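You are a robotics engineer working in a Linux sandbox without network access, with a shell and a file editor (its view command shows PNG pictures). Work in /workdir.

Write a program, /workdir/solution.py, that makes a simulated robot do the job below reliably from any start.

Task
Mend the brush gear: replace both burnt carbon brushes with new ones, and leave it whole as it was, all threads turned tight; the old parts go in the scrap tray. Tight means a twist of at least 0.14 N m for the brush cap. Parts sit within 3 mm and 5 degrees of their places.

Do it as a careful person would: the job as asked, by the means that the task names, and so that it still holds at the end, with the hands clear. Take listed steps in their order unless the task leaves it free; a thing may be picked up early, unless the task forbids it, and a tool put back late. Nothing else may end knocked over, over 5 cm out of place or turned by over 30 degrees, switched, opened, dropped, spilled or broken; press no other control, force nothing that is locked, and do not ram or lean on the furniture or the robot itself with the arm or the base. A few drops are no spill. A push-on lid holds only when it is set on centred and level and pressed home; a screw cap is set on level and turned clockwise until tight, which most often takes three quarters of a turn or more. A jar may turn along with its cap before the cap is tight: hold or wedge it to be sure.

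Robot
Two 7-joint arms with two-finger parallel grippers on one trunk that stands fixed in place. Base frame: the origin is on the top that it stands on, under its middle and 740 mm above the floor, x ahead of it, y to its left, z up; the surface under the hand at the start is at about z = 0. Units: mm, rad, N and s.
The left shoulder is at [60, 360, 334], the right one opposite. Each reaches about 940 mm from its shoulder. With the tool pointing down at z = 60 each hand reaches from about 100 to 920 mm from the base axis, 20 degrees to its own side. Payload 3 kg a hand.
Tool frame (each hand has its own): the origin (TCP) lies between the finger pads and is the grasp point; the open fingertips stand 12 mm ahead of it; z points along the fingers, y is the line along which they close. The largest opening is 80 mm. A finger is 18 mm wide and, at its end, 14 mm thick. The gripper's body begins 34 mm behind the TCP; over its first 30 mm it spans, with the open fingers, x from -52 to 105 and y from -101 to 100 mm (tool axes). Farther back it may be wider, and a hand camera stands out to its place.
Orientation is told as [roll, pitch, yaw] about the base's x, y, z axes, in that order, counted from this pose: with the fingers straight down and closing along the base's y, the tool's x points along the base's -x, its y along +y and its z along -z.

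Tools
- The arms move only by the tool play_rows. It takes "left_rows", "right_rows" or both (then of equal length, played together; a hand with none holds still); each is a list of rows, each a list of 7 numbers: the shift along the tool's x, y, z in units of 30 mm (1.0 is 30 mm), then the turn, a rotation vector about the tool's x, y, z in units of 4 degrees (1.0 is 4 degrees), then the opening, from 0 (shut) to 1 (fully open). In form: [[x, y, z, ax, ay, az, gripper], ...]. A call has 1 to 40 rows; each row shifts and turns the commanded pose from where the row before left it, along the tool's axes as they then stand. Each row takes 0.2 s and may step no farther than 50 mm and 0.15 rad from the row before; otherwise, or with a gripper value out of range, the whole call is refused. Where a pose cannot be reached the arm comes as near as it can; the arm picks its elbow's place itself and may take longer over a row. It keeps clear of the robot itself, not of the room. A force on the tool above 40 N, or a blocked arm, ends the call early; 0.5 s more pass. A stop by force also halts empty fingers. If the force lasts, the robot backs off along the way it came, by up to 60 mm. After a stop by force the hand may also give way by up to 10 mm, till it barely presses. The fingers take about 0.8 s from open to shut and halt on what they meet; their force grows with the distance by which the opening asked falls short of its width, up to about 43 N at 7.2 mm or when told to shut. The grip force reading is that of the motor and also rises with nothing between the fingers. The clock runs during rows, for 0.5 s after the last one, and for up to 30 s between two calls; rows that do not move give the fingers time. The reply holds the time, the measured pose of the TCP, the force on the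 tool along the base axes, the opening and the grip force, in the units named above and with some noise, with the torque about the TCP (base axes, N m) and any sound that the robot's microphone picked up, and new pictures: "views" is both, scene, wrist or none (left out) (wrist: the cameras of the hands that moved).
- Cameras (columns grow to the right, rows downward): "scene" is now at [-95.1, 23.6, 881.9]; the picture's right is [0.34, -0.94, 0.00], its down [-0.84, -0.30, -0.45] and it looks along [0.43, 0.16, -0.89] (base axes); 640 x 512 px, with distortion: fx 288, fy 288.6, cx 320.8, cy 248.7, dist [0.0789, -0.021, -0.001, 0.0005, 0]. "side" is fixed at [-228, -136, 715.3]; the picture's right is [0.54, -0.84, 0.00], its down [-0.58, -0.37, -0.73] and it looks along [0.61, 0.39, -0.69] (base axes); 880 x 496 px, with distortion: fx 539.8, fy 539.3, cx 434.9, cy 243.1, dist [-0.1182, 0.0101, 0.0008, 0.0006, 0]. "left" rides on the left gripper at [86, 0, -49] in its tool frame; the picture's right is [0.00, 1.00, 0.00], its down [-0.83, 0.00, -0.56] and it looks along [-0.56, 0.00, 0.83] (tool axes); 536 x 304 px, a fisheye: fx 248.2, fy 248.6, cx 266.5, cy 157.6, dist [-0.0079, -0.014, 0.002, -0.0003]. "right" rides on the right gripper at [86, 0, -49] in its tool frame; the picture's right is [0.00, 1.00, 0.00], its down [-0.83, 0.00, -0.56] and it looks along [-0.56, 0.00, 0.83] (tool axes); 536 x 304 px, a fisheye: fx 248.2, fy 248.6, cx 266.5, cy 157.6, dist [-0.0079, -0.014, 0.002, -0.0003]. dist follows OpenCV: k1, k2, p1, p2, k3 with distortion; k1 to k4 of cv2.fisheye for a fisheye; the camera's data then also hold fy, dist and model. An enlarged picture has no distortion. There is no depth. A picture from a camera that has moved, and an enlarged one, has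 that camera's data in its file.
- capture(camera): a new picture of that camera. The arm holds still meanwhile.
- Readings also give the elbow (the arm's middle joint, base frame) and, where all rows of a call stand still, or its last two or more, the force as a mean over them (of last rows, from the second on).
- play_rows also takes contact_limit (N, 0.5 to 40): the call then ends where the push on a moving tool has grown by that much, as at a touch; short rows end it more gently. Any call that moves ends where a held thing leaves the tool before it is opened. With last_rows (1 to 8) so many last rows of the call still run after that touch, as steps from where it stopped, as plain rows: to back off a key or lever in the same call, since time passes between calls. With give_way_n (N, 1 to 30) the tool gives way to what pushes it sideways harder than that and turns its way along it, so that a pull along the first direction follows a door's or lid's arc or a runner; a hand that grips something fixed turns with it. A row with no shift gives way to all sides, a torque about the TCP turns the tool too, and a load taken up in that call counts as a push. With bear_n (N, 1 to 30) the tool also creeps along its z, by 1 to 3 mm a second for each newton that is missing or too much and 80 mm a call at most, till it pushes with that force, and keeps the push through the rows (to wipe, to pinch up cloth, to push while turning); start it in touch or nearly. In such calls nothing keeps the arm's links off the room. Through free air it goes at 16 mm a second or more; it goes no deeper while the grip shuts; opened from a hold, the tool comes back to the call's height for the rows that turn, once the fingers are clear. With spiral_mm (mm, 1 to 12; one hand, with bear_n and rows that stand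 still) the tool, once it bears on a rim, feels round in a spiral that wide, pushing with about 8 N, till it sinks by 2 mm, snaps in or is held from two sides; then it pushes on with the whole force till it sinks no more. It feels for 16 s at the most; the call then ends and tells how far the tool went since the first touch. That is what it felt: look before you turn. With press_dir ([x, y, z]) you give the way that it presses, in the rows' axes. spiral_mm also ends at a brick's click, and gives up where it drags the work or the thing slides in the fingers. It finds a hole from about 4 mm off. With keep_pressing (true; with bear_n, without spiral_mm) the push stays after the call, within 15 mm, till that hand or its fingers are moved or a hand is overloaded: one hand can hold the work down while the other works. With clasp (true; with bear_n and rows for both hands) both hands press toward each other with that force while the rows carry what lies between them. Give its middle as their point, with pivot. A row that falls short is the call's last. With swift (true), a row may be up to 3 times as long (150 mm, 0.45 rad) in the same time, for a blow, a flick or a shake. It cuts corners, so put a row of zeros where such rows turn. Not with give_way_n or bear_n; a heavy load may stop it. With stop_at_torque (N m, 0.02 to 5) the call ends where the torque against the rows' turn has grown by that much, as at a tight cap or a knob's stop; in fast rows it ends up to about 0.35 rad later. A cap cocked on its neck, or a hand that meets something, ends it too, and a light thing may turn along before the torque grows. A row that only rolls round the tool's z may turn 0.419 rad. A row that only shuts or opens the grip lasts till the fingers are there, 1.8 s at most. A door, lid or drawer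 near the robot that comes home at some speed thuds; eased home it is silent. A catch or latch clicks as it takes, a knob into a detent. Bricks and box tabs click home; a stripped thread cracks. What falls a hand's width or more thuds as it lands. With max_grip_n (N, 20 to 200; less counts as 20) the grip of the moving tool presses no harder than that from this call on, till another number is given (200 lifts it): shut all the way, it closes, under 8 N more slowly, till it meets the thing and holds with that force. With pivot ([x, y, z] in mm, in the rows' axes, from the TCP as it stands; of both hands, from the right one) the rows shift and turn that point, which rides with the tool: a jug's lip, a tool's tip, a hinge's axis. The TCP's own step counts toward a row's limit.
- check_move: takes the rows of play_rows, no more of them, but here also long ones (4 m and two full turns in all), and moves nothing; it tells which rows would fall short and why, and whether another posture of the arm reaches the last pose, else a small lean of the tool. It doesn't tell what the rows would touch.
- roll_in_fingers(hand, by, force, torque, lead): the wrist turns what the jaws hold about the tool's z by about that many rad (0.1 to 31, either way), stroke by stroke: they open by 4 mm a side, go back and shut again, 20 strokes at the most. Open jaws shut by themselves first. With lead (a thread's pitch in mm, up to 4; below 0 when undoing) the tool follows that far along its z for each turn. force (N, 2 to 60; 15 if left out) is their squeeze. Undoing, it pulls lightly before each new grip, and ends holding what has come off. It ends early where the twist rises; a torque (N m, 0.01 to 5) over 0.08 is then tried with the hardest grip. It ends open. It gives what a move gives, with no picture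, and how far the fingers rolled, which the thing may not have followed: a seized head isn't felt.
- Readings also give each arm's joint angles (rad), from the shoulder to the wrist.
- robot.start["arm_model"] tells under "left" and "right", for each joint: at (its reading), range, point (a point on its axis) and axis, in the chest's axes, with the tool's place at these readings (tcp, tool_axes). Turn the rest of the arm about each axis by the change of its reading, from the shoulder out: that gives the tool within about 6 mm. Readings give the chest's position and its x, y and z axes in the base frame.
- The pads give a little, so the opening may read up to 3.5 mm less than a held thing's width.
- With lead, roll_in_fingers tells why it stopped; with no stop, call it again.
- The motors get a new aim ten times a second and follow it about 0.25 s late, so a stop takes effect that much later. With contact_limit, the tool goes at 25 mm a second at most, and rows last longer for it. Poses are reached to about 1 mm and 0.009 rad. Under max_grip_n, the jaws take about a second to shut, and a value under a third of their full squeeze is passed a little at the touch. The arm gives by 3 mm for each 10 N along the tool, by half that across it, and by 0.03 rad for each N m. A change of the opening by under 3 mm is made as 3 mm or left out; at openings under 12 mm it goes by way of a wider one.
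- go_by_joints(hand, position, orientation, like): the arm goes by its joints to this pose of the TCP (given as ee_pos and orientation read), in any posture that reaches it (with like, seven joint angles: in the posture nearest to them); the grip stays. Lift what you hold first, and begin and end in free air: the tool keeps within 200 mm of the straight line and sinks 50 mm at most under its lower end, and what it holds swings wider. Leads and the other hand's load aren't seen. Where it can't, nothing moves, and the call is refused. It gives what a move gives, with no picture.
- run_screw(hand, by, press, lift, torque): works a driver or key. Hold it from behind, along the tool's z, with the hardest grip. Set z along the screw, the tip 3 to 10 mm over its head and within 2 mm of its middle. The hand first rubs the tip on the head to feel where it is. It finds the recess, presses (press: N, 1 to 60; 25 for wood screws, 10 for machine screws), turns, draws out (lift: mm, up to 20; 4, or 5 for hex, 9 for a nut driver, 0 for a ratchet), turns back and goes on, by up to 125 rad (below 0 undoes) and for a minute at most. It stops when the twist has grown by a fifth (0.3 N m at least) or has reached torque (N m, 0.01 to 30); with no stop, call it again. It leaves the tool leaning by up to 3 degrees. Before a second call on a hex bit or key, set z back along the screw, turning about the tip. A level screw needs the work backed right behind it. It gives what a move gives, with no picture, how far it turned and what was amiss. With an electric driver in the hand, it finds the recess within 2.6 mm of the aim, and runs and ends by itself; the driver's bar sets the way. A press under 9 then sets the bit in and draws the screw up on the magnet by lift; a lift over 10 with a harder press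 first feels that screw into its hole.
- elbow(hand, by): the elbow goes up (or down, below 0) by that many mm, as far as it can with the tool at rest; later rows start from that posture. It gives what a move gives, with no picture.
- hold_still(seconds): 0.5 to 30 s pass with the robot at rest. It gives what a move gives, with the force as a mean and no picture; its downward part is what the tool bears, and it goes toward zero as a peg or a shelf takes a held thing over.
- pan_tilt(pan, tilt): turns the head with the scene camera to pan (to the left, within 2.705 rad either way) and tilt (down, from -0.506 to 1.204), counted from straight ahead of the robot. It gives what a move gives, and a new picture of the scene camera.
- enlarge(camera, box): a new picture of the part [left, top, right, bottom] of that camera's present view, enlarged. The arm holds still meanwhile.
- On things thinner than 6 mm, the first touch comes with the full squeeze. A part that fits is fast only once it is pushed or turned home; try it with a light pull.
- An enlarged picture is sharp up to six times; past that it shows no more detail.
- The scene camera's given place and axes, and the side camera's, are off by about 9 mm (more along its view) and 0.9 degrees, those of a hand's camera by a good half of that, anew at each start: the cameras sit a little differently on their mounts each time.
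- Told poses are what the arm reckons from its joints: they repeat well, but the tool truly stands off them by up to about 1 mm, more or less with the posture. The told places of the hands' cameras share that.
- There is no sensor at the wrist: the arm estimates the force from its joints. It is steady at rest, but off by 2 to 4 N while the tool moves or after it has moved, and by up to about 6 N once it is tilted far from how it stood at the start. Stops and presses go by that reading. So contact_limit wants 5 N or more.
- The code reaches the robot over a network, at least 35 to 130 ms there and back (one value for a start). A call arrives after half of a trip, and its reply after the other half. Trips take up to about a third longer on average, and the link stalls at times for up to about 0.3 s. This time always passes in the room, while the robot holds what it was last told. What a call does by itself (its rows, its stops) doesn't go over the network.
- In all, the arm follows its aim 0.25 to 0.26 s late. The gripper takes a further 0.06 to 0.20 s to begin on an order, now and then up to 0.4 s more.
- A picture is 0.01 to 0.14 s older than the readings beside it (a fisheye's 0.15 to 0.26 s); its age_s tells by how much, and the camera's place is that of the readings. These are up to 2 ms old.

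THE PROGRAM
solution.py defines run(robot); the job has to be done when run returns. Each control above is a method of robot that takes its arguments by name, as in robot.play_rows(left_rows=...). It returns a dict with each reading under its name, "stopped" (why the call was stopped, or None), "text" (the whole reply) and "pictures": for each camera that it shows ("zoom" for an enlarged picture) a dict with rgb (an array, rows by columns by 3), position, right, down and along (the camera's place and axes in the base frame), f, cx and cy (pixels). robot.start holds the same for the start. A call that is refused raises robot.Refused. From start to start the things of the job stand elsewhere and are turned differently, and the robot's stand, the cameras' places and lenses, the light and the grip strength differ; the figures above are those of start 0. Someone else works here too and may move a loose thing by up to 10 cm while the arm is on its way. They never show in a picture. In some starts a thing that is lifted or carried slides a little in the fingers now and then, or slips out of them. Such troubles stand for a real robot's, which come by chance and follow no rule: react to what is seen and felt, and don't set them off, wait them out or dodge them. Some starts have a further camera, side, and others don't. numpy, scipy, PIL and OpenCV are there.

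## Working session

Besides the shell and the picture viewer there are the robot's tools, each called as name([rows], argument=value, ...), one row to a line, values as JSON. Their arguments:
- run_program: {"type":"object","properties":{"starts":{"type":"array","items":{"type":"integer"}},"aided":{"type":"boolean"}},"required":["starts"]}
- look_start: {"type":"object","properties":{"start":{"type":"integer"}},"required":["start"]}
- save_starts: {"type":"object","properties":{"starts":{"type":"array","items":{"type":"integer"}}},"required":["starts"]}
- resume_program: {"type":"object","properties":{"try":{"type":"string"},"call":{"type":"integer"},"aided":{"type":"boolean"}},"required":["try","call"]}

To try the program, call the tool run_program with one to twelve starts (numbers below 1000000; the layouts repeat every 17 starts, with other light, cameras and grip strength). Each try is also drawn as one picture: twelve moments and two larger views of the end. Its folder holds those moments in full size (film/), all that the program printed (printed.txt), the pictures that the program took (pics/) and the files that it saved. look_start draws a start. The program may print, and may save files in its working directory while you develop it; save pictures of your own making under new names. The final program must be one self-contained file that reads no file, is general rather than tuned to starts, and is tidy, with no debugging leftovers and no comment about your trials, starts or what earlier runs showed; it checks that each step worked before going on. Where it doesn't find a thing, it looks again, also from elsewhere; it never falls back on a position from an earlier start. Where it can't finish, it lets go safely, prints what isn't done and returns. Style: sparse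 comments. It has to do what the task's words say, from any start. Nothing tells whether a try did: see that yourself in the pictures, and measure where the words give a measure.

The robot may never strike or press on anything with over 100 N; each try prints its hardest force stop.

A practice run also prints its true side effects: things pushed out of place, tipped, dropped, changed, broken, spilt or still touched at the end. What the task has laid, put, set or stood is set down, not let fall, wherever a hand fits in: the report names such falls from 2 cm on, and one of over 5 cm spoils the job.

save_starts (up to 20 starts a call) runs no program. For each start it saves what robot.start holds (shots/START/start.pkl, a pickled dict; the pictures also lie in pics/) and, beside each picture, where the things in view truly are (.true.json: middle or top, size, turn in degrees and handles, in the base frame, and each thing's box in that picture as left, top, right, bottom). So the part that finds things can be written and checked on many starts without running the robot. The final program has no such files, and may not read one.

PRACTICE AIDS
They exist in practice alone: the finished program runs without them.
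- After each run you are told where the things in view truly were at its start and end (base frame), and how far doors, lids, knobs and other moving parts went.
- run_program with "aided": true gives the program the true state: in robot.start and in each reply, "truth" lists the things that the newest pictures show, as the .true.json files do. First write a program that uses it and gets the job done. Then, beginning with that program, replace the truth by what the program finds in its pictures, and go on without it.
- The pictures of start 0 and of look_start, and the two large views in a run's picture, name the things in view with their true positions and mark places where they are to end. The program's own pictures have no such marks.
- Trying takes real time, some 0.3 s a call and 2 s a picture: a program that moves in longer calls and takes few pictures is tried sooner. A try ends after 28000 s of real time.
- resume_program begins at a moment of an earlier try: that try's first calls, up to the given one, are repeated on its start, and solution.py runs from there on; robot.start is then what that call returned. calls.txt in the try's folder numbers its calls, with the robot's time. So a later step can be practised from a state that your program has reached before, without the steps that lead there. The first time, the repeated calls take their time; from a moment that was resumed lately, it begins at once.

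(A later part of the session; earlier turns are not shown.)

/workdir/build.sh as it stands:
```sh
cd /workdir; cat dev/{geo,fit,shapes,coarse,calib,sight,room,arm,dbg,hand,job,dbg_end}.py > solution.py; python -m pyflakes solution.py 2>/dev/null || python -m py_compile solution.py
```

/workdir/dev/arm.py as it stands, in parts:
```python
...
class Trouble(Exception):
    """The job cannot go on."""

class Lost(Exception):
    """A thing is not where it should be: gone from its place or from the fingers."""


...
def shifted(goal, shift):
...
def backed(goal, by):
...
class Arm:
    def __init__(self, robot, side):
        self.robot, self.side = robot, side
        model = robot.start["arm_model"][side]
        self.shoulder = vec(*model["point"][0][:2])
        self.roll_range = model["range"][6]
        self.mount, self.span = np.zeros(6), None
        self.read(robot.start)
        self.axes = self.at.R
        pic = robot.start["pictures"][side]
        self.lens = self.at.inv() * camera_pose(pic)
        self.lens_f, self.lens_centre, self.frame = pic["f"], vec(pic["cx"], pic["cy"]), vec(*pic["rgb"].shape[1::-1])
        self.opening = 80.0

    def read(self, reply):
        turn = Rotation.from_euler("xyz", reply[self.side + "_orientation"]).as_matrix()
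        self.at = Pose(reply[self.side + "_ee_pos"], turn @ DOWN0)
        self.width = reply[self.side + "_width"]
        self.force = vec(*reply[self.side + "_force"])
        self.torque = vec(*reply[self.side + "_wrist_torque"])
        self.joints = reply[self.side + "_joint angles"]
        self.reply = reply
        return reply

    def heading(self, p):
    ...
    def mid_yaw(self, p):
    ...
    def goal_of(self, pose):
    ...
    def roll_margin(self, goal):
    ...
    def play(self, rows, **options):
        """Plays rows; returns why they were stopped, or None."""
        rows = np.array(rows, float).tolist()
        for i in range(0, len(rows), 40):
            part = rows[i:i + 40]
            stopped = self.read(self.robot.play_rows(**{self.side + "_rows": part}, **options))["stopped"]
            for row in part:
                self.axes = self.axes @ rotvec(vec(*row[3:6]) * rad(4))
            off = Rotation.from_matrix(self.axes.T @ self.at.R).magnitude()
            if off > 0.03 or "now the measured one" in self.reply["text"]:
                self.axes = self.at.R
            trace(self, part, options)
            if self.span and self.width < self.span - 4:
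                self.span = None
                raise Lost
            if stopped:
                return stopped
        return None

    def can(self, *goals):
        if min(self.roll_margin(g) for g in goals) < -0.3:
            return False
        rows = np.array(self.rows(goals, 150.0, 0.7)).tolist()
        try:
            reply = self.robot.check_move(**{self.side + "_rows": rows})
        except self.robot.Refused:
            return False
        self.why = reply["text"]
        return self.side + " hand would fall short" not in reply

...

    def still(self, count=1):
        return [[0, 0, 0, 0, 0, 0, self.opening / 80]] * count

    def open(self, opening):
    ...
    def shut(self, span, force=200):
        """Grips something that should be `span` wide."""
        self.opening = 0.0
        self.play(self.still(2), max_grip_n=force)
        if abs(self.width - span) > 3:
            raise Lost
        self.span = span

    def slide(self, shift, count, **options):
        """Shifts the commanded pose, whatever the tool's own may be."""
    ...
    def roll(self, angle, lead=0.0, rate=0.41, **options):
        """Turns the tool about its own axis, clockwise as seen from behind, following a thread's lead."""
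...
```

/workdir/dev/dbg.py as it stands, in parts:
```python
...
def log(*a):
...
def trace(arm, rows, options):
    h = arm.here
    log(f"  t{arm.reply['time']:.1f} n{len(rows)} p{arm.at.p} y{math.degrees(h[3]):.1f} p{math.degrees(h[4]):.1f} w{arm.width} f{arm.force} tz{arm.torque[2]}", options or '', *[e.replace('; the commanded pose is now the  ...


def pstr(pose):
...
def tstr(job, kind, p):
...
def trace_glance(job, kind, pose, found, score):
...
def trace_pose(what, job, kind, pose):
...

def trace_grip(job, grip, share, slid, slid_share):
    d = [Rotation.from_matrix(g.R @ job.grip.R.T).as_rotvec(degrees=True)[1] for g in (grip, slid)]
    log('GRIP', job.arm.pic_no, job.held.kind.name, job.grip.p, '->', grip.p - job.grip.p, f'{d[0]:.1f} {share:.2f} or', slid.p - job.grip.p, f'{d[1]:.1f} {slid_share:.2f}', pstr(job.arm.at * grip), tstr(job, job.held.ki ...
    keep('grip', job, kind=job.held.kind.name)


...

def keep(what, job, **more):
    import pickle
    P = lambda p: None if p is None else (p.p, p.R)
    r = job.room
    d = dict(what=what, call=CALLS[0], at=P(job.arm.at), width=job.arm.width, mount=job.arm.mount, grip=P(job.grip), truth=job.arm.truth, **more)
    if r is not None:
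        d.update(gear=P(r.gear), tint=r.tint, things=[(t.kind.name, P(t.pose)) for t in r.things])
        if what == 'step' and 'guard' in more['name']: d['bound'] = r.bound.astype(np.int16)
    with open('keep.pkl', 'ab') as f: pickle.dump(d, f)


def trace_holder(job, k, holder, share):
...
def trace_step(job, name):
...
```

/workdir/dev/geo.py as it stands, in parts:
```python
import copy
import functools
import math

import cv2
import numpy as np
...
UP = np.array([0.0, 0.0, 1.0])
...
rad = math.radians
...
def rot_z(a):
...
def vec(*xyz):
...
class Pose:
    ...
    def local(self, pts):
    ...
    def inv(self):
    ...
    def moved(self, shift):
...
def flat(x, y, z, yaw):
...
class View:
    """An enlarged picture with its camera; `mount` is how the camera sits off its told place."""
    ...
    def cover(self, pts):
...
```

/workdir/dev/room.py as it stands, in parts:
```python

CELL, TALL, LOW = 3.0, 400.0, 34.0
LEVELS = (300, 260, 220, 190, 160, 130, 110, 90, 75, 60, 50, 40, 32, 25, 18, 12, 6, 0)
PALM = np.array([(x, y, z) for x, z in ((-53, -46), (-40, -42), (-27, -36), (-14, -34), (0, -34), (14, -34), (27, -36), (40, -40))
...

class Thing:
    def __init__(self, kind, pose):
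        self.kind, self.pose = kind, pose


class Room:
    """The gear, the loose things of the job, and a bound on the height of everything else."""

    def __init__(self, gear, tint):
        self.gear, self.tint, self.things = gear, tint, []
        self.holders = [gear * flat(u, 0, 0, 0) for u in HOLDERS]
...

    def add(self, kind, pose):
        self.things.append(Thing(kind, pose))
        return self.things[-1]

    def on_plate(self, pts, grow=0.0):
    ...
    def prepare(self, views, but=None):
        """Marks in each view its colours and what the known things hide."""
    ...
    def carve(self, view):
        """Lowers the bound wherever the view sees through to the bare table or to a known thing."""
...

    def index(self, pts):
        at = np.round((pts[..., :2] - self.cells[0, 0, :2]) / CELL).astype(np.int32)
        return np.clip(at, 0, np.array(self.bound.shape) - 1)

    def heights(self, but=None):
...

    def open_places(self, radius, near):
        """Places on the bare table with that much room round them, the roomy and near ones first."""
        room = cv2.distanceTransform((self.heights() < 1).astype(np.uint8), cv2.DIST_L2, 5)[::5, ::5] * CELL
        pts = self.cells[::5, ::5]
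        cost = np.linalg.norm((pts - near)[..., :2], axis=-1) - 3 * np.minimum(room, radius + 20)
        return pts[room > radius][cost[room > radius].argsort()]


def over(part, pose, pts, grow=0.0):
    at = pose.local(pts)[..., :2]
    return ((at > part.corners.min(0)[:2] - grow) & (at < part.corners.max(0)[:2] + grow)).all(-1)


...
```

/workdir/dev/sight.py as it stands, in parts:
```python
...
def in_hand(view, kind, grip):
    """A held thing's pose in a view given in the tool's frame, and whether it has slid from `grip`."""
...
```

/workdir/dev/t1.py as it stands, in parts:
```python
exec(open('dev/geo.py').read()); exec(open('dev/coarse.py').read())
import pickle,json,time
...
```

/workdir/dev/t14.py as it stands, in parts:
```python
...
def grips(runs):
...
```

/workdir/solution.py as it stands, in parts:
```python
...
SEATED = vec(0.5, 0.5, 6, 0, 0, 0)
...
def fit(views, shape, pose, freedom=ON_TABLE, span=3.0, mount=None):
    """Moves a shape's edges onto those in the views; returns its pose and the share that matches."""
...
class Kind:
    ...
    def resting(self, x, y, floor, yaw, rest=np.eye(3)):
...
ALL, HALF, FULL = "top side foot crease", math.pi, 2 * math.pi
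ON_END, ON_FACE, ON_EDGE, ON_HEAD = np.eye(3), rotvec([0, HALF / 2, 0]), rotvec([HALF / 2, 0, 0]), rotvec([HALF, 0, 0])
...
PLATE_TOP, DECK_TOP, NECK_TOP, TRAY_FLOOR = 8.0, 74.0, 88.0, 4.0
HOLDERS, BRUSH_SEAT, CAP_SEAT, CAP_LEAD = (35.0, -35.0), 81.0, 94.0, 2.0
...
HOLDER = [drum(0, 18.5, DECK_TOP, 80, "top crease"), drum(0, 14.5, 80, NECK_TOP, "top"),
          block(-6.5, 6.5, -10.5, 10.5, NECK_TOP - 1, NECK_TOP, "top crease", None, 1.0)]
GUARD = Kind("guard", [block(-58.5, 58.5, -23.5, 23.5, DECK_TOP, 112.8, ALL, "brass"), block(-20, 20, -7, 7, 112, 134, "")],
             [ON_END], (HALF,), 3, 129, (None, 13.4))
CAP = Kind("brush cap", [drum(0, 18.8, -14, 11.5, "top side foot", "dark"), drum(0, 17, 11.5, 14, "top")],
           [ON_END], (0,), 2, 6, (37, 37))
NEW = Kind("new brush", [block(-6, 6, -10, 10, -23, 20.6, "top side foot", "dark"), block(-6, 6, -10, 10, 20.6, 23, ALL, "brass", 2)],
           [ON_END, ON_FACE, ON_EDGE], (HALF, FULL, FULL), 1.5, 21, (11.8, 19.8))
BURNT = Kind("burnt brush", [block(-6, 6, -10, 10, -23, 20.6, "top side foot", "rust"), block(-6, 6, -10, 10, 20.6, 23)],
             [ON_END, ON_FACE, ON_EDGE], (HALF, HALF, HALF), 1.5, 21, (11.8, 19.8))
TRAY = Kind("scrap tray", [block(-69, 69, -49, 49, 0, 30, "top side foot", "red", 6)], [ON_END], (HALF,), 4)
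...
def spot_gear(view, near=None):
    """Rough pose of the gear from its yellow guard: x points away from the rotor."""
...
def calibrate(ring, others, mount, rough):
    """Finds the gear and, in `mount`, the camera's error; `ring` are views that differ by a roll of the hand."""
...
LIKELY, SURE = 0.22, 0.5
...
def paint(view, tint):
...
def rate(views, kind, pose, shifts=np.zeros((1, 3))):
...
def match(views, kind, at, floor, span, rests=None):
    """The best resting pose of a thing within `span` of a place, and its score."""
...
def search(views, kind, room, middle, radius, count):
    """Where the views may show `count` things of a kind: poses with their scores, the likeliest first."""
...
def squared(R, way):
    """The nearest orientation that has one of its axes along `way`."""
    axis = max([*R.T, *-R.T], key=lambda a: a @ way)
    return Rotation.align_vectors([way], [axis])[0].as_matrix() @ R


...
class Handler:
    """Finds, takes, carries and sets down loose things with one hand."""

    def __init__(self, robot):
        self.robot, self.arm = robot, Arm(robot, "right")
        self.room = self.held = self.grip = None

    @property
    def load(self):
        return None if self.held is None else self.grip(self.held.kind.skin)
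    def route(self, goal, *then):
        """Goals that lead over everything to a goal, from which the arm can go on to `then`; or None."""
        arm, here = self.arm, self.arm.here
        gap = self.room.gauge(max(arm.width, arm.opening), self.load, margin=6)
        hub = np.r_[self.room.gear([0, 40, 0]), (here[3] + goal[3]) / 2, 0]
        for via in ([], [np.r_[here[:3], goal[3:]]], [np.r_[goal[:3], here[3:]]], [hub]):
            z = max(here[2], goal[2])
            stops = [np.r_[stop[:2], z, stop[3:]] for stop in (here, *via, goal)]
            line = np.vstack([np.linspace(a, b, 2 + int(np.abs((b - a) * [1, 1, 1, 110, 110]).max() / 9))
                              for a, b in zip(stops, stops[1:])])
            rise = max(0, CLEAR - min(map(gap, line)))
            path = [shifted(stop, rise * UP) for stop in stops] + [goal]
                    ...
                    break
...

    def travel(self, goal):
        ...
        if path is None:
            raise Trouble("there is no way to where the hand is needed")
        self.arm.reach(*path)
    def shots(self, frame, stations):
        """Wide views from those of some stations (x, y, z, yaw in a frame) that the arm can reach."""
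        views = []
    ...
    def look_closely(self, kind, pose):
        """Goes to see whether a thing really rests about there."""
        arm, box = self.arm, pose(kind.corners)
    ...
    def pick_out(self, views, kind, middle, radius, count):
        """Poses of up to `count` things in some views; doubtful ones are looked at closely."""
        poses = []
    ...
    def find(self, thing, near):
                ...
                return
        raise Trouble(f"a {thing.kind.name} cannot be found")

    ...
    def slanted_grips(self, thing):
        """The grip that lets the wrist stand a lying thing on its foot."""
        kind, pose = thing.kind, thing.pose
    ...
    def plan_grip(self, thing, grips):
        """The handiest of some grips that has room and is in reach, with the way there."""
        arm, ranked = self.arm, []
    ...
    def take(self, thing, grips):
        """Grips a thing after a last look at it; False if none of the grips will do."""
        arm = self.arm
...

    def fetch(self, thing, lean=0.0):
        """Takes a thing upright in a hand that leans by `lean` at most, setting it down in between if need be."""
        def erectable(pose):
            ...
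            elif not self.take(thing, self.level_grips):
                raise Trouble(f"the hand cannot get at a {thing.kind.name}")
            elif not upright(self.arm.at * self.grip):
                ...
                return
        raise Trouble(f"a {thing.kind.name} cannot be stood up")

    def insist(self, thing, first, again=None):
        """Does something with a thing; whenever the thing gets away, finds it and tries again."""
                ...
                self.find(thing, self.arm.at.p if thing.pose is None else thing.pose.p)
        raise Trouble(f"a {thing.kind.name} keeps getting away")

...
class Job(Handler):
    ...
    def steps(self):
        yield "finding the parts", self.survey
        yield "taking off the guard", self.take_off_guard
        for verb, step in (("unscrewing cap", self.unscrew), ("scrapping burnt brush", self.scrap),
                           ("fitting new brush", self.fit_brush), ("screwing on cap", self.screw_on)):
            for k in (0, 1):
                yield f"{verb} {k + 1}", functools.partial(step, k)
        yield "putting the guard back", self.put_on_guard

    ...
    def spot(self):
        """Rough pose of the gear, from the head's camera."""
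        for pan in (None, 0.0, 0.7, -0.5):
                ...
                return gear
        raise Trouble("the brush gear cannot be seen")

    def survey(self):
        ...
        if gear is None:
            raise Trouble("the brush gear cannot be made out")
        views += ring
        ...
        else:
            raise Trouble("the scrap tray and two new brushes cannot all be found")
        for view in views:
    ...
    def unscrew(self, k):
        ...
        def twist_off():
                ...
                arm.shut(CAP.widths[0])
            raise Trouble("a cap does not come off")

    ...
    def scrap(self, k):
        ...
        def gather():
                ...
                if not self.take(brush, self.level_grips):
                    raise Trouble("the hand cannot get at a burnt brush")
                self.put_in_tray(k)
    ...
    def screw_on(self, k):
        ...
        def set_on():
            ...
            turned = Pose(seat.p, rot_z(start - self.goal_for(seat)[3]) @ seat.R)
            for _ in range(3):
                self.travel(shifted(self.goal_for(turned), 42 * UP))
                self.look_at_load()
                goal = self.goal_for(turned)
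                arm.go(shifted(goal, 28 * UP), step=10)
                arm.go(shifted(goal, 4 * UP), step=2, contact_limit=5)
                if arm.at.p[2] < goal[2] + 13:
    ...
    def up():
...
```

```bash
cd /workdir && cp -r dev dev_016 && python - <<'E'
p='dev/geo.py'; s=open(p).read()
s=s.replace("import math\n","import math\nimport re\n")
open(p,'w').write(s)

p='dev/room.py'; s=open(p).read()
s=s.replace('''CELL, TALL, LOW = 3.0, 400.0, 34.0
''','''CELL, TALL, LOW, LEAFLET_SLOPE = 3.0, 400.0, 34.0, 1.85
''')
s=s.replace('''class Thing:
    def __init__(self, kind, pose):
        self.kind, self.pose = kind, pose
''','''class Thing:
    """A loose thing: where it rests (None while it is held or lost), and its seat in the gear if it has one."""

    def __init__(self, kind, pose, seat=None):
        self.kind, self.pose, self.seat = kind, pose, seat

    @property
    def seated(self):
        return self.seat is not None and (abs(self.pose.p - self.seat.p) < (6, 6, 15)).all()
''')
s=s.replace('''    def add(self, kind, pose):
        self.things.append(Thing(kind, pose))
        return self.things[-1]
''','''    def add(self, kind, pose, seat=None):
        self.things.append(Thing(kind, pose, seat))
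        return self.things[-1]
''')
s=s.replace('''    def index(self, pts):''','''    def trim_leaflet(self):
        """Finds the foot of the leaflet that leans back behind the gear, and bounds the heights by its slope."""
        at = self.gear.local(self.cells)[..., :2]
        near = (abs(at - (130, -175)) < (200, 110)).all(-1)
        lines = []
        for a in np.radians(np.arange(-24, 25)):
            back = (at - (130, 0)) @ vec(math.sin(a), -math.cos(a))
            row = (back[near] / CELL).astype(int).clip(0)
            bare = np.bincount(row, self.bound[near] == 0) / np.maximum(np.bincount(row), 100)
            edge = np.correlate(bare, np.r_[np.full(4, 1 / 4), np.full(8, -1 / 8)])
            lines.append((edge.max(), back - (edge.argmax() + 4) * CELL))
        edge, back = max(lines, key=lambda line: line[0])
        if edge > 0.6:
            card = np.where(at[..., 0] < 340, np.maximum(LOW, LEAFLET_SLOPE * (back + 6)), TALL)
            self.bound = np.minimum(self.bound, card).astype(np.float32)

    def index(self, pts):''')
s=s[:s.index('    def open_places')]+'''    def open_places(self):
        """Places on the bare table, and the room round each."""
        room = cv2.distanceTransform((self.heights() < 1).astype(np.uint8), cv2.DIST_L2, 5)[::4, ::4] * CELL
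        return self.cells[::4, ::4][room > 0], room[room > 0]


'''+s[s.index('def over('):]
open(p,'w').write(s)

p='dev/arm.py'; s=open(p).read()
s=s.replace('''class Lost(Exception):
    """A thing is not where it should be: gone from its place or from the fingers."""
''','''class Lost(Trouble):
    """A thing is not where it should be: gone from its place or from the fingers."""


class Blocked(Trouble):
    """The arm has not got to where it was sent."""
''')
s=s.replace('''        self.torque = vec(*reply[self.side + "_wrist_torque"])
''','''        self.torque = vec(*reply[self.side + "_wrist_torque"])
        self.elbow = vec(*reply[self.side + "_elbow"])
''')
a=s.index('    def can(self'); b=s.index('    def still(self')
s=s[:a]+'''    def shortfalls(self, *goals):
        """For each row of a way through some goals, whether the arm would fall short of it."""
        if min(self.roll_margin(goal) for goal in goals) < -0.3:
            return [True]
        rows = np.array(self.rows(goals, 150.0, 0.7)).tolist()
        try:
            short = self.robot.check_move(**{self.side + "_rows": rows}).get(self.side + " hand would fall short", "")
        except self.robot.Refused:
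            return [True]
        trace_short(goals, short)
        return [str(i + 1) in re.findall(r"\\d+", short.split("(")[0]) for i in range(len(rows))]

    def go(self, *goals, step=45.0, **options):
        return self.play(self.rows(goals, step), **options)

    def elbow_is_out(self):
        return abs((self.elbow[:2] - self.shoulder) @ rot_z(self.heading(self.at.p))[:2, 1]) > 115

    def reach(self, *goals, within=4.0):
        """Goes through free air and makes sure that it has arrived."""
        rows, stopped = self.rows(goals, pause=1), None
        # An elbow that has swung out round the robot's body would meet the wall: it is raised bit by bit.
        while rows and not stopped and self.elbow_is_out():
            self.read(self.robot.elbow(hand=self.side, by=300))
            stopped = self.play([rows.pop(0)])
        stopped = stopped or self.play(rows)
        for _ in range(2):
            off = abs(self.here - goals[-1])
            if not stopped and (np.linalg.norm(off[:3]) > within / 2 or off[3:].max() > 0.02):
                stopped = self.play(self.rows(goals[-1:], pause=1))
        if stopped or np.linalg.norm(self.at.p - goals[-1][:3]) > within:
            raise Blocked("the arm cannot get to where it is needed")

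'''+s[b:]
s=s.replace('''                self.span = None
                raise Lost
''','''                self.span = None
                raise Lost("a part has slipped from the fingers")
''').replace('''        if abs(self.width - span) > 3:
            raise Lost
''','''        if abs(self.width - span) > 3:
            raise Lost("the fingers have missed a part")
''')
open(p,'w').write(s)
E
cat > dev/hand.py <<'E'


CLEAR, HOVER, SLANT = 14.0, 48.0, rad(50)
APPROACH = [(40, -200, 340, 90), (0, 0, 340, 0)]
RING = [(0, 0, 230, yaw) for yaw in (-80, 5, 95, 185)]
BEYOND = [(230, 90, 290, 170), (130, 150, 290, 60)]
FURTHER = [(-20, 190, 290, -60), (-120, 60, 290, 100), (330, 150, 290, 20), (200, 260, 290, 0), (-150, -80, 340, 0)]


def upright(pose):
    return pose.R[2, 2] > 0.9


def squared(R, way):
    """The nearest orientation that has one of its axes along `way`."""
    axis = max([*R.T, *-R.T], key=lambda a: a @ way)
    return Rotation.align_vectors([way], [axis])[0].as_matrix() @ R


def aligned(pose, was):
    """Of two poses that look alike, half a turn apart, the one nearer to how the thing was."""
    return pose if pose.R[:, 0] @ was.R[:, 0] >= 0 else pose * flat(0, 0, 0, HALF)


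def apart(one, other):
    return np.linalg.norm((one - other) * [1, 1, 1, 40, 40])


class Handler:
    """Finds, takes, carries and sets down loose things with one hand."""

    def __init__(self, robot):
        self.robot, self.arm = robot, Arm(robot, "right")
        self.room = self.held = self.grip = None

    @property
    def load(self):
        return None if self.held is None else self.grip(self.held.kind.skin)

    def route(self, goal, *then):
        """Goals that lead over everything to a goal, from which the arm can go on to `then`; or None."""
        arm, here = self.arm, self.arm.here
        gap = self.room.gauge(max(arm.width, arm.opening), self.load, margin=6)
        hub = np.r_[self.room.gear([40, 20, 200]), (here[3] + goal[3]) / 2, 0]
        leave, enter = (shifted(end, way * min(1, 100 / (np.linalg.norm(way) + 1)))
                        for end in (here, goal) for way in [(hub - end)[:3] * [1, 1, 0]])
        misses = 0
        for via in ([], [leave, enter], [np.r_[here[:3], goal[3:]]], [np.r_[goal[:3], here[3:]]],
                    [leave], [enter], [leave, hub, enter]):
            stops, path = [here, *via, goal], []
            for leg in np.array(list(zip(stops, stops[1:]))):
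                leg[:, 2] = leg[:, 2].max()
                line = np.linspace(*leg, 2 + int(np.abs((leg[1] - leg[0]) * [1, 1, 1, 110, 110]).max() / 9))
                path += [shifted(end, max(0, CLEAR - min(map(gap, line))) * UP) for end in leg[:1]]
                path += [np.r_[leg[1, :2], path[-1][2], leg[1, 3:]]]
            if max(stop[2] for stop in path) < 400:
                short = arm.shortfalls(*path, goal, *then)
                if not any(short):
                    return path + [goal]
                misses += short[-1]
                if misses > 1:
                    break
        return None

    def travel(self, goal):
        """Lifts what is held clear, and goes to a goal; where the arm is blocked, once more higher up."""
        arm = self.arm
        if self.held:
            rise = 12 - self.room.gauge(arm.width, self.load)(arm.here)
            if rise > 2:
                arm.slide(rise * UP, math.ceil(rise / 6))
        for last_try in (False, True):
            path = self.route(goal)
            if path is None:
                raise Trouble("there is no way to where the hand is needed")
            try:
                return arm.reach(*path)
            except Blocked:
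                if last_try:
                    raise
                arm.go(shifted(arm.here, 70 * UP), step=20)

    def shots(self, frame, stations):
        """Wide views from those of some stations (x, y, z, yaw in a frame) that the arm can reach."""
        views = []
        for *at, yaw in stations:
            goal = self.arm.goal(frame(at), frame.yaw + rad(yaw))
            path = self.route(goal) if self.room else None if any(self.arm.shortfalls(goal)) else [goal]
            if path:
                self.arm.reach(*path, within=60)
                views.append(self.look())
        return views

    def look(self, at=None, size=0.0):
        view = self.arm.look(at, size)
        if self.held:
            view.cover(self.arm.at(self.load))
        return view

    def glance(self, kind, pose, span, but=None):
        """Looks from where the hand is for a thing near a pose; returns where it is, or None."""
        box = pose(kind.corners)
        views = self.room.prepare([self.look(box.mean(0), 1.3 * kind.size + span + 15)], but)
        found, score = match(views, kind, pose.p * [1, 1, 0], box[:, 2].min(), span)
        trace_glance(self, kind, pose, found, score)
        unmoved = but is not None and score > 0 and np.linalg.norm(found.p - pose.p) < 3
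        return aligned(found, pose) if score > (0.15 if unmoved else SURE if kind is TRAY else 0.36) else None

    def look_closely(self, kind, pose):
        """Goes to see whether a thing really rests about there."""
        arm, box = self.arm, pose(kind.corners)
        for turn in (0, 80, -80):
            yaw = arm.heading(pose.p) + rad(turn)
            for back in (40, 110):
                at = np.r_[box.mean(0)[:2], box[:, 2].max()] + rot_z(yaw) @ [-back, 0, 70 + kind.size + back / 2]
                path = self.route(arm.goal(at, yaw, -rad(back - 40) / 4))
                if path:
                    arm.reach(*path, within=30)
                    found = self.glance(kind, pose, 12)
                    if found:
                        return found
                    break
        return None

    def pick_out(self, views, kind, middle, radius, count):
        """Poses of up to `count` things in some views; doubtful ones are looked at closely."""
        poses = []
        for pose, score in search(self.room.prepare(views), kind, self.room, middle, radius, count):
            if len(poses) < count:
                pose = pose if score > SURE else self.look_closely(kind, pose)
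                if pose is not None and all(np.linalg.norm(pose.p - other.p) > 11 for other in poses):
                    poses.append(pose)
        return poses

    def on_seat(self, views, thing):
        """The pose at which some views show a thing on or just above its seat, or None."""
        shifts = np.outer(np.arange(0, 13, 2), UP)
        score = rate(self.room.prepare(views, thing), thing.kind, thing.seat, shifts)
        trace_note("on seat", score.max(), score.argmax())
        return thing.seat.moved(shifts[score.argmax()]) if score.max() > 0.36 else None

    def find(self, thing):
        """Looks for a thing that has got away, first round where it was and then everywhere."""
        arm, gear = self.arm, self.room.gear
        was, thing.pose = thing.pose or arm.at * self.grip, None
        if self.held is thing:
            self.held = None
        if self.held is None:
            arm.open(80)
        trace_pose("lost", self, thing.kind, was)
        around = [(-50, 0, 250, 0), (-30, -40, 250, 100), (-30, 40, 250, -80)]
        rounds = [(flat(*was.p[:2], 0, arm.heading(was.p)), around, was.p, 200),
                  (gear, RING[::3] + BEYOND + APPROACH[::-1], gear([60, 60, 0]), 420), (gear, FURTHER, gear([60, 60, 0]), 480)]
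        views = []
        for frame, stations, middle, radius in rounds:
            views += self.shots(frame, stations)
            seated = thing.seat and views and self.on_seat(views, thing)
            for pose in [seated] if seated else self.pick_out(views, thing.kind, middle, radius, 1):
                thing.pose = aligned(pose, was)
                trace_pose("found", self, thing.kind, thing.pose)
                return
        raise Trouble(f"a {thing.kind.name} cannot be found")

    def level_grips(self, thing):
        """Grips from above, as (cost, goal, width, extra opening); the jaws square what they take askew."""
        arm, kind, pose = self.arm, thing.kind, thing.pose
        if kind.round:
            ways = [(arm.mid_yaw(pose.p) + rad(turn), kind.widths[0], 0, 0) for turn in range(-120, 121, 30)]
        else:
            ways = [(math.atan2(side[1], side[0]) + turn + rad(skew), width, abs(skew) / 3, axis / 2 + abs(skew) / 8)
                    for axis, (side, width) in enumerate(zip(pose.R.T, kind.widths)) if width and abs(side[2]) < 0.3
                    for turn in (HALF / 2, -HALF / 2)
                    for skew in ((0, 15, -15, 28, -28) if kind is not GUARD and not (axis and upright(pose)) else (0,))]
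        if upright(pose):
            places = [(pose([0, 0, kind.hold]), 0)]
        else:
            z = max(pose.p[2], pose(kind.corners)[:, 2].min() + 15)
            places = [(np.r_[pose([0, 0, along])[:2], z], abs(along) / 12) for along in range(-16, 17, 4)]
        return [(cost + more + abs(pitch) / 8, arm.goal(at, yaw, rad(pitch)), width, extra)
                for at, more in places for yaw, width, extra, cost in ways for pitch in (0, 12, -12, 25, -25, 35, -35)]

    def slanted_grips(self, thing):
        """The grip that lets the wrist stand a lying thing on its foot."""
        kind, pose = thing.kind, thing.pose
        at = np.r_[pose([0, 0, kind.corners[:, 2].max() - 6])[:2], max(pose.p[2], pose(kind.corners)[:, 2].min() + 16.5)]
        width = kind.widths[int(abs(pose.R[2, 1]) < abs(pose.R[2, 0]))]
        return [(0, self.arm.goal(at, math.atan2(pose.R[1, 2], pose.R[0, 2]), SLANT), width, 0)]

    def plan_grip(self, thing, grips):
        """The handiest of some grips that has room and is in reach, with the way there."""
        arm, ranked = self.arm, []
        gauge = functools.cache(lambda opening: self.room.gauge(opening, but=thing))
        for cost, goal, width, extra in grips(thing):
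            for play in (24, 12) if arm.roll_margin(goal) > -0.1 else ():
                gap = min(gauge(width + extra + play)(backed(goal, back)) for back in (0, 15, 30))
                if gap > 0.5:
                    cost += (play < 20) + max(0, 8 - gap) / 16 + 2 * max(0, 0.4 - arm.roll_margin(goal))
                    ranked.append((cost + 0.1 * abs(goal[3] - arm.here[3]), goal, width + extra + play))
                    break
        trace_note("grips", len(ranked))
        for _, goal, opening in sorted(ranked, key=lambda r: r[0])[:40]:
            path = self.route(backed(goal, HOVER), goal)
            if path:
                return path, goal, opening
        return None

    def take(self, thing, grips):
        """Grips a thing after a last look at it; False if none of the grips will do."""
        arm = self.arm
        for _ in range(4):
            plan = self.plan_grip(thing, grips)
            if plan is None:
                return False
            path, planned, arm.opening = plan
            arm.reach(*path)
            was, pose = thing.pose, self.glance(thing.kind, thing.pose, 9, thing)
            if pose is None:
                break
            thing.pose = pose
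            if upright(pose) == upright(was):
                _, goal, width, _ = min(grips(thing), key=lambda grip: apart(grip[1], planned))
                if apart(goal, planned) < 6:
                    self.seize(thing, goal, width)
                    return True
        raise Lost(f"a {thing.kind.name} is not in its place")

    def seize(self, thing, goal, width):
        arm = self.arm
        try:
            arm.go(backed(goal, 30))
            if arm.go(goal, step=5, contact_limit=12) or np.linalg.norm(arm.at.p - goal[:3]) > 3:
                raise Lost(f"the fingers cannot get round a {thing.kind.name}")
            arm.shut(width)
        except Lost:
            self.let_go(width)
            raise
        grip = arm.at.inv() * thing.pose
        # The jaws centre and square what they shut on.
        self.held, self.grip = thing, Pose(grip.p * [1, 0, 1], grip.R if thing.kind.round else squared(grip.R, vec(0, 1, 0)))
        thing.pose = None

    def let_go(self, width, back=40):
        self.arm.open(width + 18)
        self.held = None
        self.arm.go(backed(self.arm.here, back), step=20)

    def goal_for(self, pose):
        return self.arm.goal_of(pose * self.grip.inv())

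    def hover(self, pose, height):
        """Brings the held thing over a pose and looks at it; returns the view, or None if it has slid in the fingers."""
        arm, kind = self.arm, self.held.kind
        self.travel(shifted(self.goal_for(pose), height * UP))
        view = arm.look(arm.at(self.load).mean(0), 1.3 * kind.size + 22)
        paint(view, self.room.tint)
        own = copy.copy(view)
        own.told, own.levels = arm.at.inv() * view.told, {1: own}
        grip, slid = in_hand(own, kind, self.grip)
        trace_grip(self, grip, slid)
        self.grip = grip
        view.cover(arm.at(self.load))
        return None if slid else view

    def set_down(self, pose):
        """Lowers the held thing till it bears at a pose and lets go; False if it has slid or met something."""
        arm, thing = self.arm, self.held
        if not self.hover(pose, 22):
            return False
        goal = self.goal_for(pose)
        if not arm.go(shifted(goal, 6 * UP), step=5, contact_limit=8):
            arm.go(shifted(goal, -10 * UP), step=1.5, contact_limit=6)
        if arm.at.p[2] > goal[2] + 12:
            self.room.bound[np.linalg.norm((self.room.cells - pose.p)[..., :2], axis=-1) < thing.kind.size] = LOW
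            return False
        thing.pose = pose
        self.let_go(arm.width)
        return True

    def table_places(self):
        """Open places on the table; first those that are near and keep the arm off the robot's body."""
        arm, size = self.arm, min(self.held.kind.size, 25)
        pts, room = self.room.open_places()
        way = pts[:, :2] - arm.shoulder
        far = np.linalg.norm(way, axis=1)
        off_pole = abs(way @ (arm.shoulder[::-1] * [-1, 1])) / (far + 1)
        off_arm = np.linalg.norm(pts[:, :2] - arm.shoulder * [1, -1], axis=1)
        cost = (np.linalg.norm(pts - self.room.gear([0, 80, 0]), axis=1) - 3 * np.minimum(room, size + 30)
                + 10 * np.maximum(0, 130 - off_pole) + 5 * np.maximum(0, 220 - off_arm))
        good = (room > size + 12) & (far > 300) & (far < 770)
        return pts[good][cost[good].argsort()]

    def spots(self, places, rest, suits):
        """Resting poses for the held thing that leave the hand room, a few for each neighbourhood."""
        arm, kind = self.arm, self.held.kind
        gap, room_for = self.room.gauge(arm.width + 24, margin=3), self.room.gauge(0, self.load, margin=9)
        yaws = arm.here[3] + np.radians([0, 45, -45, 90, -90, 135, -135, 180]) - self.goal_for(kind.resting(0, 0, 0, 0, rest))[3]
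        tried = []
        for at in places:
            if all(math.dist(at, other) > 40 for other in tried):
                poses = [pose for pose in (kind.resting(*at, yaw, rest) for yaw in yaws) for goal in [self.goal_for(pose)]
                         if arm.roll_margin(goal) > 0.3 and gap(goal) > 1 and room_for(goal) > -3 and suits(pose)]
                tried += [at] * bool(poses)
                yield from poses[:2]

    def park(self, rest=ON_END, places=None, suits=lambda pose: True):
        """Sets the held thing down at the first of some places that will do; by default on the open table."""
        for _ in range(5):
            for pose in self.spots(self.table_places() if places is None else places, rest, suits):
                goal = self.goal_for(pose)
                if self.route(shifted(goal, 22 * UP), goal, backed(goal, HOVER)):
                    if self.set_down(pose):
                        return
                    break
        raise Trouble(f"there is no room to set a {self.held.kind.name} down")

    def fetch(self, thing, lean=0.0):
        """Takes a thing upright in a hand that leans by `lean` at most, setting it down in between if need be."""
        def erectable(pose):
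            goal = self.slanted_grips(Thing(thing.kind, pose))[0][1]
            return math.cos(goal[3] - self.arm.heading(goal)) < 0.3 and self.arm.roll_margin(goal) > 0.4 and gap(goal) > 1.5

        for _ in range(6):
            if not upright(thing.pose) and self.take(thing, self.slanted_grips):
                self.park()
            elif not self.take(thing, self.level_grips):
                raise Trouble(f"the hand cannot get at a {thing.kind.name}")
            elif not upright(self.arm.at * self.grip):
                gap = self.room.gauge(45, margin=6)
                self.park(squared((self.arm.at * self.grip).R, UP), suits=erectable)
            elif abs(self.arm.here[4]) > lean + 0.05:
                self.park()
            else:
                return
        raise Trouble(f"a {thing.kind.name} cannot be stood up")

    def insist(self, thing, action):
        """Does something with a thing; whenever the thing gets away, finds it and begins again."""
        for _ in range(6):
            try:
                return action()
            except Lost as why:
                trace_note("LOST", why)
                self.find(thing)
        raise Trouble(f"a {thing.kind.name} keeps getting away")

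    def give_up(self):
        """Sets down what is held, if need be right where it is, and takes the hand away."""
        arm = self.arm
        with contextlib.suppress(Trouble, self.robot.Refused):
            if self.held and arm.span:
                self.park(squared((arm.at * self.grip).R, UP))
        with contextlib.suppress(Trouble, self.robot.Refused):
            if self.held and arm.span:
                arm.go(np.r_[arm.at.p[:2], 12, arm.here[3:]], step=4, contact_limit=6)
        with contextlib.suppress(Trouble, self.robot.Refused):
            arm.open(max(arm.opening, arm.width + 18))
            arm.go(shifted(arm.here, max(0, 260 - arm.at.p[2]) * UP), step=20)
E
sed -i 's/^import copy/import contextlib\nimport copy/' dev/geo.py
cat > dev/job.py <<'E'


STROKE, TIGHT, GENTLE_GRIP = rad(270), 0.3, 28


class Job(Handler):
    def __init__(self, robot):
        super().__init__(robot)
        self.guard = self.tray = None
        self.caps, self.burnt, self.new = [], [], []

    def steps(self):
        yield "finding the parts", self.survey
        yield "standing the new brushes up", self.stand_up
        yield "taking off the guard", lambda: self.take_off(self.guard)
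        for verb, step in (("unscrewing cap", lambda k: self.take_off(self.caps[k])), ("scrapping burnt brush", self.scrap),
                           ("fitting new brush", self.fit_brush), ("screwing on cap", self.screw_on)):
            for k in (0, 1):
                yield f"{verb} {k + 1}", functools.partial(step, k)
        yield "putting the guard back", self.put_on_guard
        yield "taking the hand away", lambda: self.travel(self.arm.goal(self.room.gear([0, 0, 260]), self.arm.here[3]))

    def park_left_arm(self):
        left = Arm(self.robot, "left")
        left.reach(*[np.r_[left.shoulder + 480 * vec(math.cos(a), math.sin(a)), 480, a, 0] for a in np.radians([30, 70, 110])],
                   within=40)
        a = rad(152)
        with contextlib.suppress(self.robot.Refused):
            self.robot.go_by_joints(hand="left", position=[*(left.shoulder + 520 * vec(math.cos(a), math.sin(a))), 480],
                                    orientation=[0, 0, a], like=[-a, 0.1, 0, 1.5, 0, 1.4, 0])

    def spot(self):
        """Rough pose of the gear, from the head's camera."""
        for pan in (None, 0.0, 0.7, -0.5):
            if pan is not None:
                self.robot.pan_tilt(pan=pan, tilt=1.1)
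            gear = spot_gear(View(self.robot.enlarge(camera="scene", box=[120, 60, 520, 420])["pictures"]["zoom"]))
            if gear is not None:
                return gear
        raise Trouble("the brush gear cannot be seen")

    def survey(self):
        arm = self.arm
        self.park_left_arm()
        arm.reach(shifted(arm.here, UP * max(0, 340 - arm.at.p[2])))
        rough = self.spot()
        views = self.shots(rough, APPROACH)
        ring = self.shots(rough, RING)
        views += self.shots(rough, BEYOND)
        gear = calibrate(ring, views, arm.mount, rough)
        if gear is None:
            raise Trouble("the brush gear cannot be made out")
        views += ring
        room = self.room = Room(gear, np.median(np.vstack([v.soft[:380][v.clear[:380] > 0] for v in ring]), 0))
        self.guard = room.add(GUARD, gear, gear)
        self.caps, self.burnt = ([room.add(kind, seat, seat) for seat in (holder.moved(z * UP) for holder in room.holders)]
                                 for kind, z in ((CAP, CAP_SEAT), (BURNT, BRUSH_SEAT)))
        trace_pose("gear", self, GUARD, gear)
        for view in views:
            room.carve(view)
        for stations in ([], FURTHER):
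            more = self.shots(gear, stations)
            views += more
            for view in more:
                room.carve(view)
            if self.tray is None:
                for pose in self.pick_out(views, TRAY, gear([120, 60, 0]), 400, 1):
                    self.tray = room.add(TRAY, pose)
                    room.bound[over(TRAY.shape[0], pose, room.cells, 7)] = 0
                    room.trim_leaflet()
            self.new += [room.add(NEW, pose) for pose in self.pick_out(views, NEW, gear([80, 80, 0]), 420, 2 - len(self.new))]
            if self.tray and len(self.new) == 2:
                break
        else:
            raise Trouble("the scrap tray and two new brushes cannot all be found")
        for view in views:
            room.carve(view)
        # A brush behind the gear is fitted first, while the hand has most room there.
        self.new.sort(key=lambda brush: gear.local(brush.pose.p)[1])
        for thing in [self.tray] + self.new:
            trace_pose("seen", self, thing.kind, thing.pose)

    def stand_up(self):
        """Stands up the new brushes that lie, while the table and the tray are still empty."""
        def stand(brush):
            while not upright(brush.pose) and self.plan_grip(brush, self.level_grips) and next(tries, None):
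                self.turn_up(brush)

        for brush in self.new:
            tries = iter(range(1, 5))
            self.insist(brush, functools.partial(stand, brush))

    def seat_seen(self, thing, freedom):
        """The pose of a thing on its seat as a look shows it, or None."""
        box = thing.pose(thing.kind.corners)
        views = self.room.prepare([self.look(box.mean(0), thing.kind.size + 20)], thing)
        pose, share = max((fit(views, thing.kind.shape, thing.pose.moved(z * UP), freedom, 3) for z in (0, 4, 8)),
                          key=lambda found: found[1])
        trace_sits(self, thing, pose, share, rate(views, thing.kind, pose)[0])
        return pose if share > 0.4 else None

    def sits(self, thing, felt):
        """Whether a thing is down on its seat: as a look shows it, or failing that as it was felt."""
        pose = self.seat_seen(thing, SEATED)
        return felt if pose is None else pose.p[2] < thing.seat.p[2] + 2.5

    def pull(self, thing):
        """Grips a thing on its seat and, if it is a cap, unscrews it."""
        arm, kind = self.arm, thing.kind
        yaw = arm.mid_yaw(thing.pose.p) - STROKE / 2 if kind is CAP else self.room.gear.yaw + HALF / 2 * (kind is not GUARD)
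        width = kind.widths[kind is GUARD]
        arm.opening = width + 20
        self.travel(backed(arm.goal(thing.pose([0, 0, kind.hold]), yaw), HOVER))
        seen = self.seat_seen(thing, vec(2, 2, 0.3, 0, 0, 0))
        if seen is not None and np.linalg.norm(seen.p - thing.pose.p) < 4:
            thing.pose = thing.pose.moved((seen.p - thing.pose.p) * [1, 1, 0])
            thing.seat = thing.seat.moved((seen.p - thing.seat.p) * [1, 1, 0])
        self.seize(thing, arm.goal(thing.pose([0, 0, kind.hold]), yaw), width)
        if kind is CAP:
            self.unscrew()

    def unscrew(self):
        arm = self.arm
        for stroke in range(12):
            arm.roll(-STROKE, CAP_LEAD)
            if stroke >= 3:
                z = arm.at.p[2]
                arm.slide(4 * UP, 2)
                if arm.at.p[2] > z + 2.5:
                    return
                arm.slide(-4 * UP, 2)
            arm.open(46)
            arm.roll(STROKE)
            arm.shut(CAP.widths[0])
        self.let_go(arm.width)
        raise Trouble("a cap does not come off")

    def take_off(self, thing):
        def attempt():
            if thing.seated:
                self.pull(thing)
            elif self.room.on_plate(thing.pose(thing.kind.corners), 5).any():
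                self.fetch(thing, rad(35))
            if self.held:
                self.park()

        self.insist(thing, attempt)

    def in_tray(self, thing):
        return over(TRAY.shape[0], self.tray.pose, thing.pose(thing.kind.corners), 4).all()

    def scrap(self, k):
        brush, was_set_down = self.burnt[k], []

        def attempt():
            if brush.seated:
                self.pull(brush)
            elif was_set_down and self.in_tray(brush) or not self.take(brush, self.level_grips):
                if self.in_tray(brush):
                    return
                raise Trouble("the hand cannot get at a burnt brush")
            rest = squared((self.arm.at * self.grip).R, UP)
            self.check_tray()
            side = (-1, 1)[k]
            self.park(rest, self.tray.pose([(side * x, y, TRAY_FLOOR) for y in (0, 14, -14) for x in (26, 36, 10, -10, -26)]))
            was_set_down.append(True)
            brush.pose = self.glance(BURNT, brush.pose, 9, brush) or self.miss(brush)

        self.insist(brush, attempt)
        brush.seat = None

    def miss(self, thing):
        raise Lost(f"a {thing.kind.name} is not where it was set down")

    def check_tray(self):
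        """Looks at the tray from above; if it has been moved, finds it and what is in it again."""
        tray, was = self.tray, self.tray.pose
        inside = [brush for brush in self.burnt if brush.pose and self.in_tray(brush)]
        self.travel(self.arm.goal(was([0, 0, 150]), self.arm.here[3]))
        seen = self.glance(TRAY, was, 16, tray)
        if seen is None:
            self.find(tray)
        else:
            tray.pose = seen
        for brush in inside:
            brush.pose = tray.pose * was.inv() * brush.pose

    def mount(self, thing, attempt, lean=0.0):
        """Fetches a thing and tries to seat it; after a miss it is set down and taken anew."""
        def persist():
            for _ in range(5):
                if thing.seated:
                    self.pull(thing)
                    self.park()
                self.fetch(thing, lean)
                if attempt():
                    return
                trace_note("MISS", thing.kind.name)
                if self.held:
                    self.park()
            raise Trouble(f"a {thing.kind.name} does not go home")

        self.insist(thing, persist)

    def fit_brush(self, k):
        arm, brush, holder = self.arm, self.new[k], self.room.holders[k]
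        brush.seat = holder.moved(BRUSH_SEAT * UP)

        def push_in():
            seat = max((brush.seat * flat(0, 0, 0, turn) for turn in (0, HALF)),
                       key=lambda pose: arm.roll_margin(self.goal_for(pose)))
            view = self.hover(seat, 54)
            if view is None:
                return False
            slot, share = fit([view], HOLDER, holder, vec(2, 2, 0, 0, 0, 0), 2)
            trace_holder(self, k, slot, share)
            goal = self.goal_for(seat.moved((slot.p - holder.p) * (share > 0.5)))
            arm.go(shifted(goal, 43 * UP), step=10)
            arm.go(shifted(goal, 34 * UP), step=5, contact_limit=8)
            arm.go(shifted(goal, -2 * UP), step=2, contact_limit=6)
            if arm.at.p[2] > goal[2] + 3:
                arm.play(arm.still(2), bear_n=10, spiral_mm=3, press_dir=(-UP @ arm.axes).tolist())
            if arm.at.p[2] > goal[2] + 6:
                return False
            felt, brush.pose = arm.at.p[2] < goal[2] + 3, brush.seat
            self.let_go(arm.width)
            return self.sits(brush, felt)

        self.mount(brush, push_in, rad(25))

    def screw_on(self, k):
        arm, cap = self.arm, self.caps[k]
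        seat = cap.seat
        start = arm.mid_yaw(seat.p) + STROKE / 2

        def set_on():
            turned = Pose(seat.p, rot_z(start - self.goal_for(seat)[3]) @ seat.R)
            if self.hover(turned, 42) is None:
                return False
            goal = self.goal_for(turned)
            if not arm.go(shifted(goal, 28 * UP), step=5, contact_limit=8):
                arm.go(shifted(goal, 4 * UP), step=2, contact_limit=5)
            if arm.at.p[2] > goal[2] + 13:
                return False
            cap.pose = seat
            turns = self.tighten(seat, start)
            self.let_go(CAP.widths[0] - 9)
            return turns is not None and self.sits(cap, turns > 2.3)

        self.mount(cap, set_on)

    def tighten(self, seat, start):
        """Turns a cap till the twist stops it twice running; returns how many turns it took, or None."""
        arm, stops, turned = self.arm, 0, 0.0
        for stroke in range(10):
            arm.shut(CAP.widths[0], GENTLE_GRIP)
            stopped = arm.roll(STROKE, 0, 0.41 if stroke < 3 and not stops else 0.2, bear_n=5, stop_at_torque=TIGHT)
            turn = start - arm.here[3]
            turned += turn / FULL
            stops = 0 if not stopped else stops + 1 if turn < rad(35) else 1
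            arm.open(46)
            if stops > 1:
                trace_note("turned", turned)
                return turned
            arm.roll(-turn)
            arm.go(np.r_[seat([0, 0, CAP.hold + max(0, 7 - 1.5 * stroke)]), start, 0])
        return None

    def put_on_guard(self):
        arm, guard = self.arm, self.guard

        def press_on():
            if self.hover(guard.seat, 54) is None:
                return False
            goal = self.goal_for(guard.seat)
            arm.go(shifted(goal, 44 * UP), step=10)
            if arm.go(shifted(goal, 10 * UP), step=5, contact_limit=8):
                return False
            arm.play(arm.still(12), bear_n=28)
            if "snap" not in arm.reply["text"] and arm.at.p[2] > goal[2] + 1.5:
                return False
            guard.pose = guard.seat
            self.let_go(arm.width, 70)
            return self.sits(guard, True)

        self.mount(guard, press_on)


def run(robot):
    job = Job(robot)
    steps = list(job.steps())
    for done, (name, step) in enumerate(steps):
        trace_step(job, name)
        try:
            step()
        except (Trouble, robot.Refused) as why:
            trace_error()
            job.give_up()
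            print(f"Stopped: {why}. Not done: {', '.join(name for name, _ in steps[done:])}.")
            return
    trace_step(job, "end")
E
python - <<'E'
p='/workdir/dev/hand.py'; s=open(p).read()
a=s.index('    def fetch(self'); b=s.index('    def insist(')
s=s[:a]+'''    def turn_up(self, thing):
        """Stands a lying thing up or, where the hand has no room for that, lays it where it has."""
        def erectable(pose):
            goal = self.slanted_grips(Thing(thing.kind, pose))[0][1]
            return math.cos(goal[3] - arm.heading(goal)) < 0.3 and arm.roll_margin(goal) > 0.4 and gap(goal) > 1.5

        arm = self.arm
        if self.take(thing, self.slanted_grips):
            self.park()
        elif self.take(thing, self.level_grips):
            gap = self.room.gauge(45, margin=6)
            self.park(squared((arm.at * self.grip).R, UP), suits=erectable)
        else:
            return False
        return True

    def fetch(self, thing, lean=0.0):
        """Takes a thing upright in a hand that leans by `lean` at most, setting it down in between if need be."""
        for _ in range(6):
            if not (self.take(thing, self.level_grips) if upright(thing.pose) else self.turn_up(thing)):
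                raise Trouble(f"the hand cannot get at a {thing.kind.name}")
            if self.held:
                pose = self.arm.at * self.grip
                if upright(pose) and abs(self.arm.here[4]) < lean + 0.05:
                    return
                self.park(squared(pose.R, UP))
        raise Trouble(f"a {thing.kind.name} cannot be stood up")

'''+s[b:]
open(p,'w').write(s)
p='/workdir/dev/job.py'; s=open(p).read()
s=s.replace('''            while not upright(brush.pose) and self.plan_grip(brush, self.level_grips) and next(tries, None):
                self.turn_up(brush)

        for brush in self.new:
            tries = iter(range(1, 5))
''','''            for _ in range(3):
                if upright(brush.pose) or not self.turn_up(brush):
                    return

        for brush in self.new:
''')
open(p,'w').write(s)
p='/workdir/dev/dbg.py'; s=open(p).read()
s=s.replace("tz{arm.torque[2]}\"","tz{arm.torque[2]} e{arm.elbow.round()}\"")
a=s.index('def trace_grip'); b=s.index('def keep(')
s=s[:a]+'''HAND = [0, 0]


def trace_hand(a, b):
    HAND[:] = a, b


def trace_note(*a):
    log('NOTE', *a)
    if a[0] in ('LOST', 'MISS'): print(*a)


def trace_short(goals, short):
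    if short: log('    short', [(g[:3].round().tolist(), round(math.degrees(g[3])), round(math.degrees(g[4]))) for g in goals[-1:]], short[:130])


def trace_error():
    import traceback
    log(traceback.format_exc())


def trace_grip(job, grip, slid):
    d = Rotation.from_matrix(grip.R @ job.grip.R.T).as_rotvec(degrees=True)[1]
    log('GRIP', job.arm.pic_no, job.held.kind.name, job.grip.p, '->', grip.p - job.grip.p, f'{d:.1f} {HAND[0]:.2f} {HAND[1]:.2f}', 'SLID' * slid, pstr(job.arm.at * grip), tstr(job, job.held.kind, job.arm.at.p))
    if slid: print('slid', job.held.kind.name, job.arm.reply['time'])
    keep('grip', job, kind=job.held.kind.name)


def trace_sits(job, thing, pose, share, score):
    log('SITS', job.arm.pic_no, thing.kind.name, pose.p - thing.pose.p, f'{share:.2f} {score:.2f}', pose.p, tstr(job, thing.kind, pose.p))
    keep('sits', job, kind=thing.kind.name)


'''+s[b:]
open(p,'w').write(s)
E
bash build.sh; wc -l solution.py
```

```text
1670 solution.py
```

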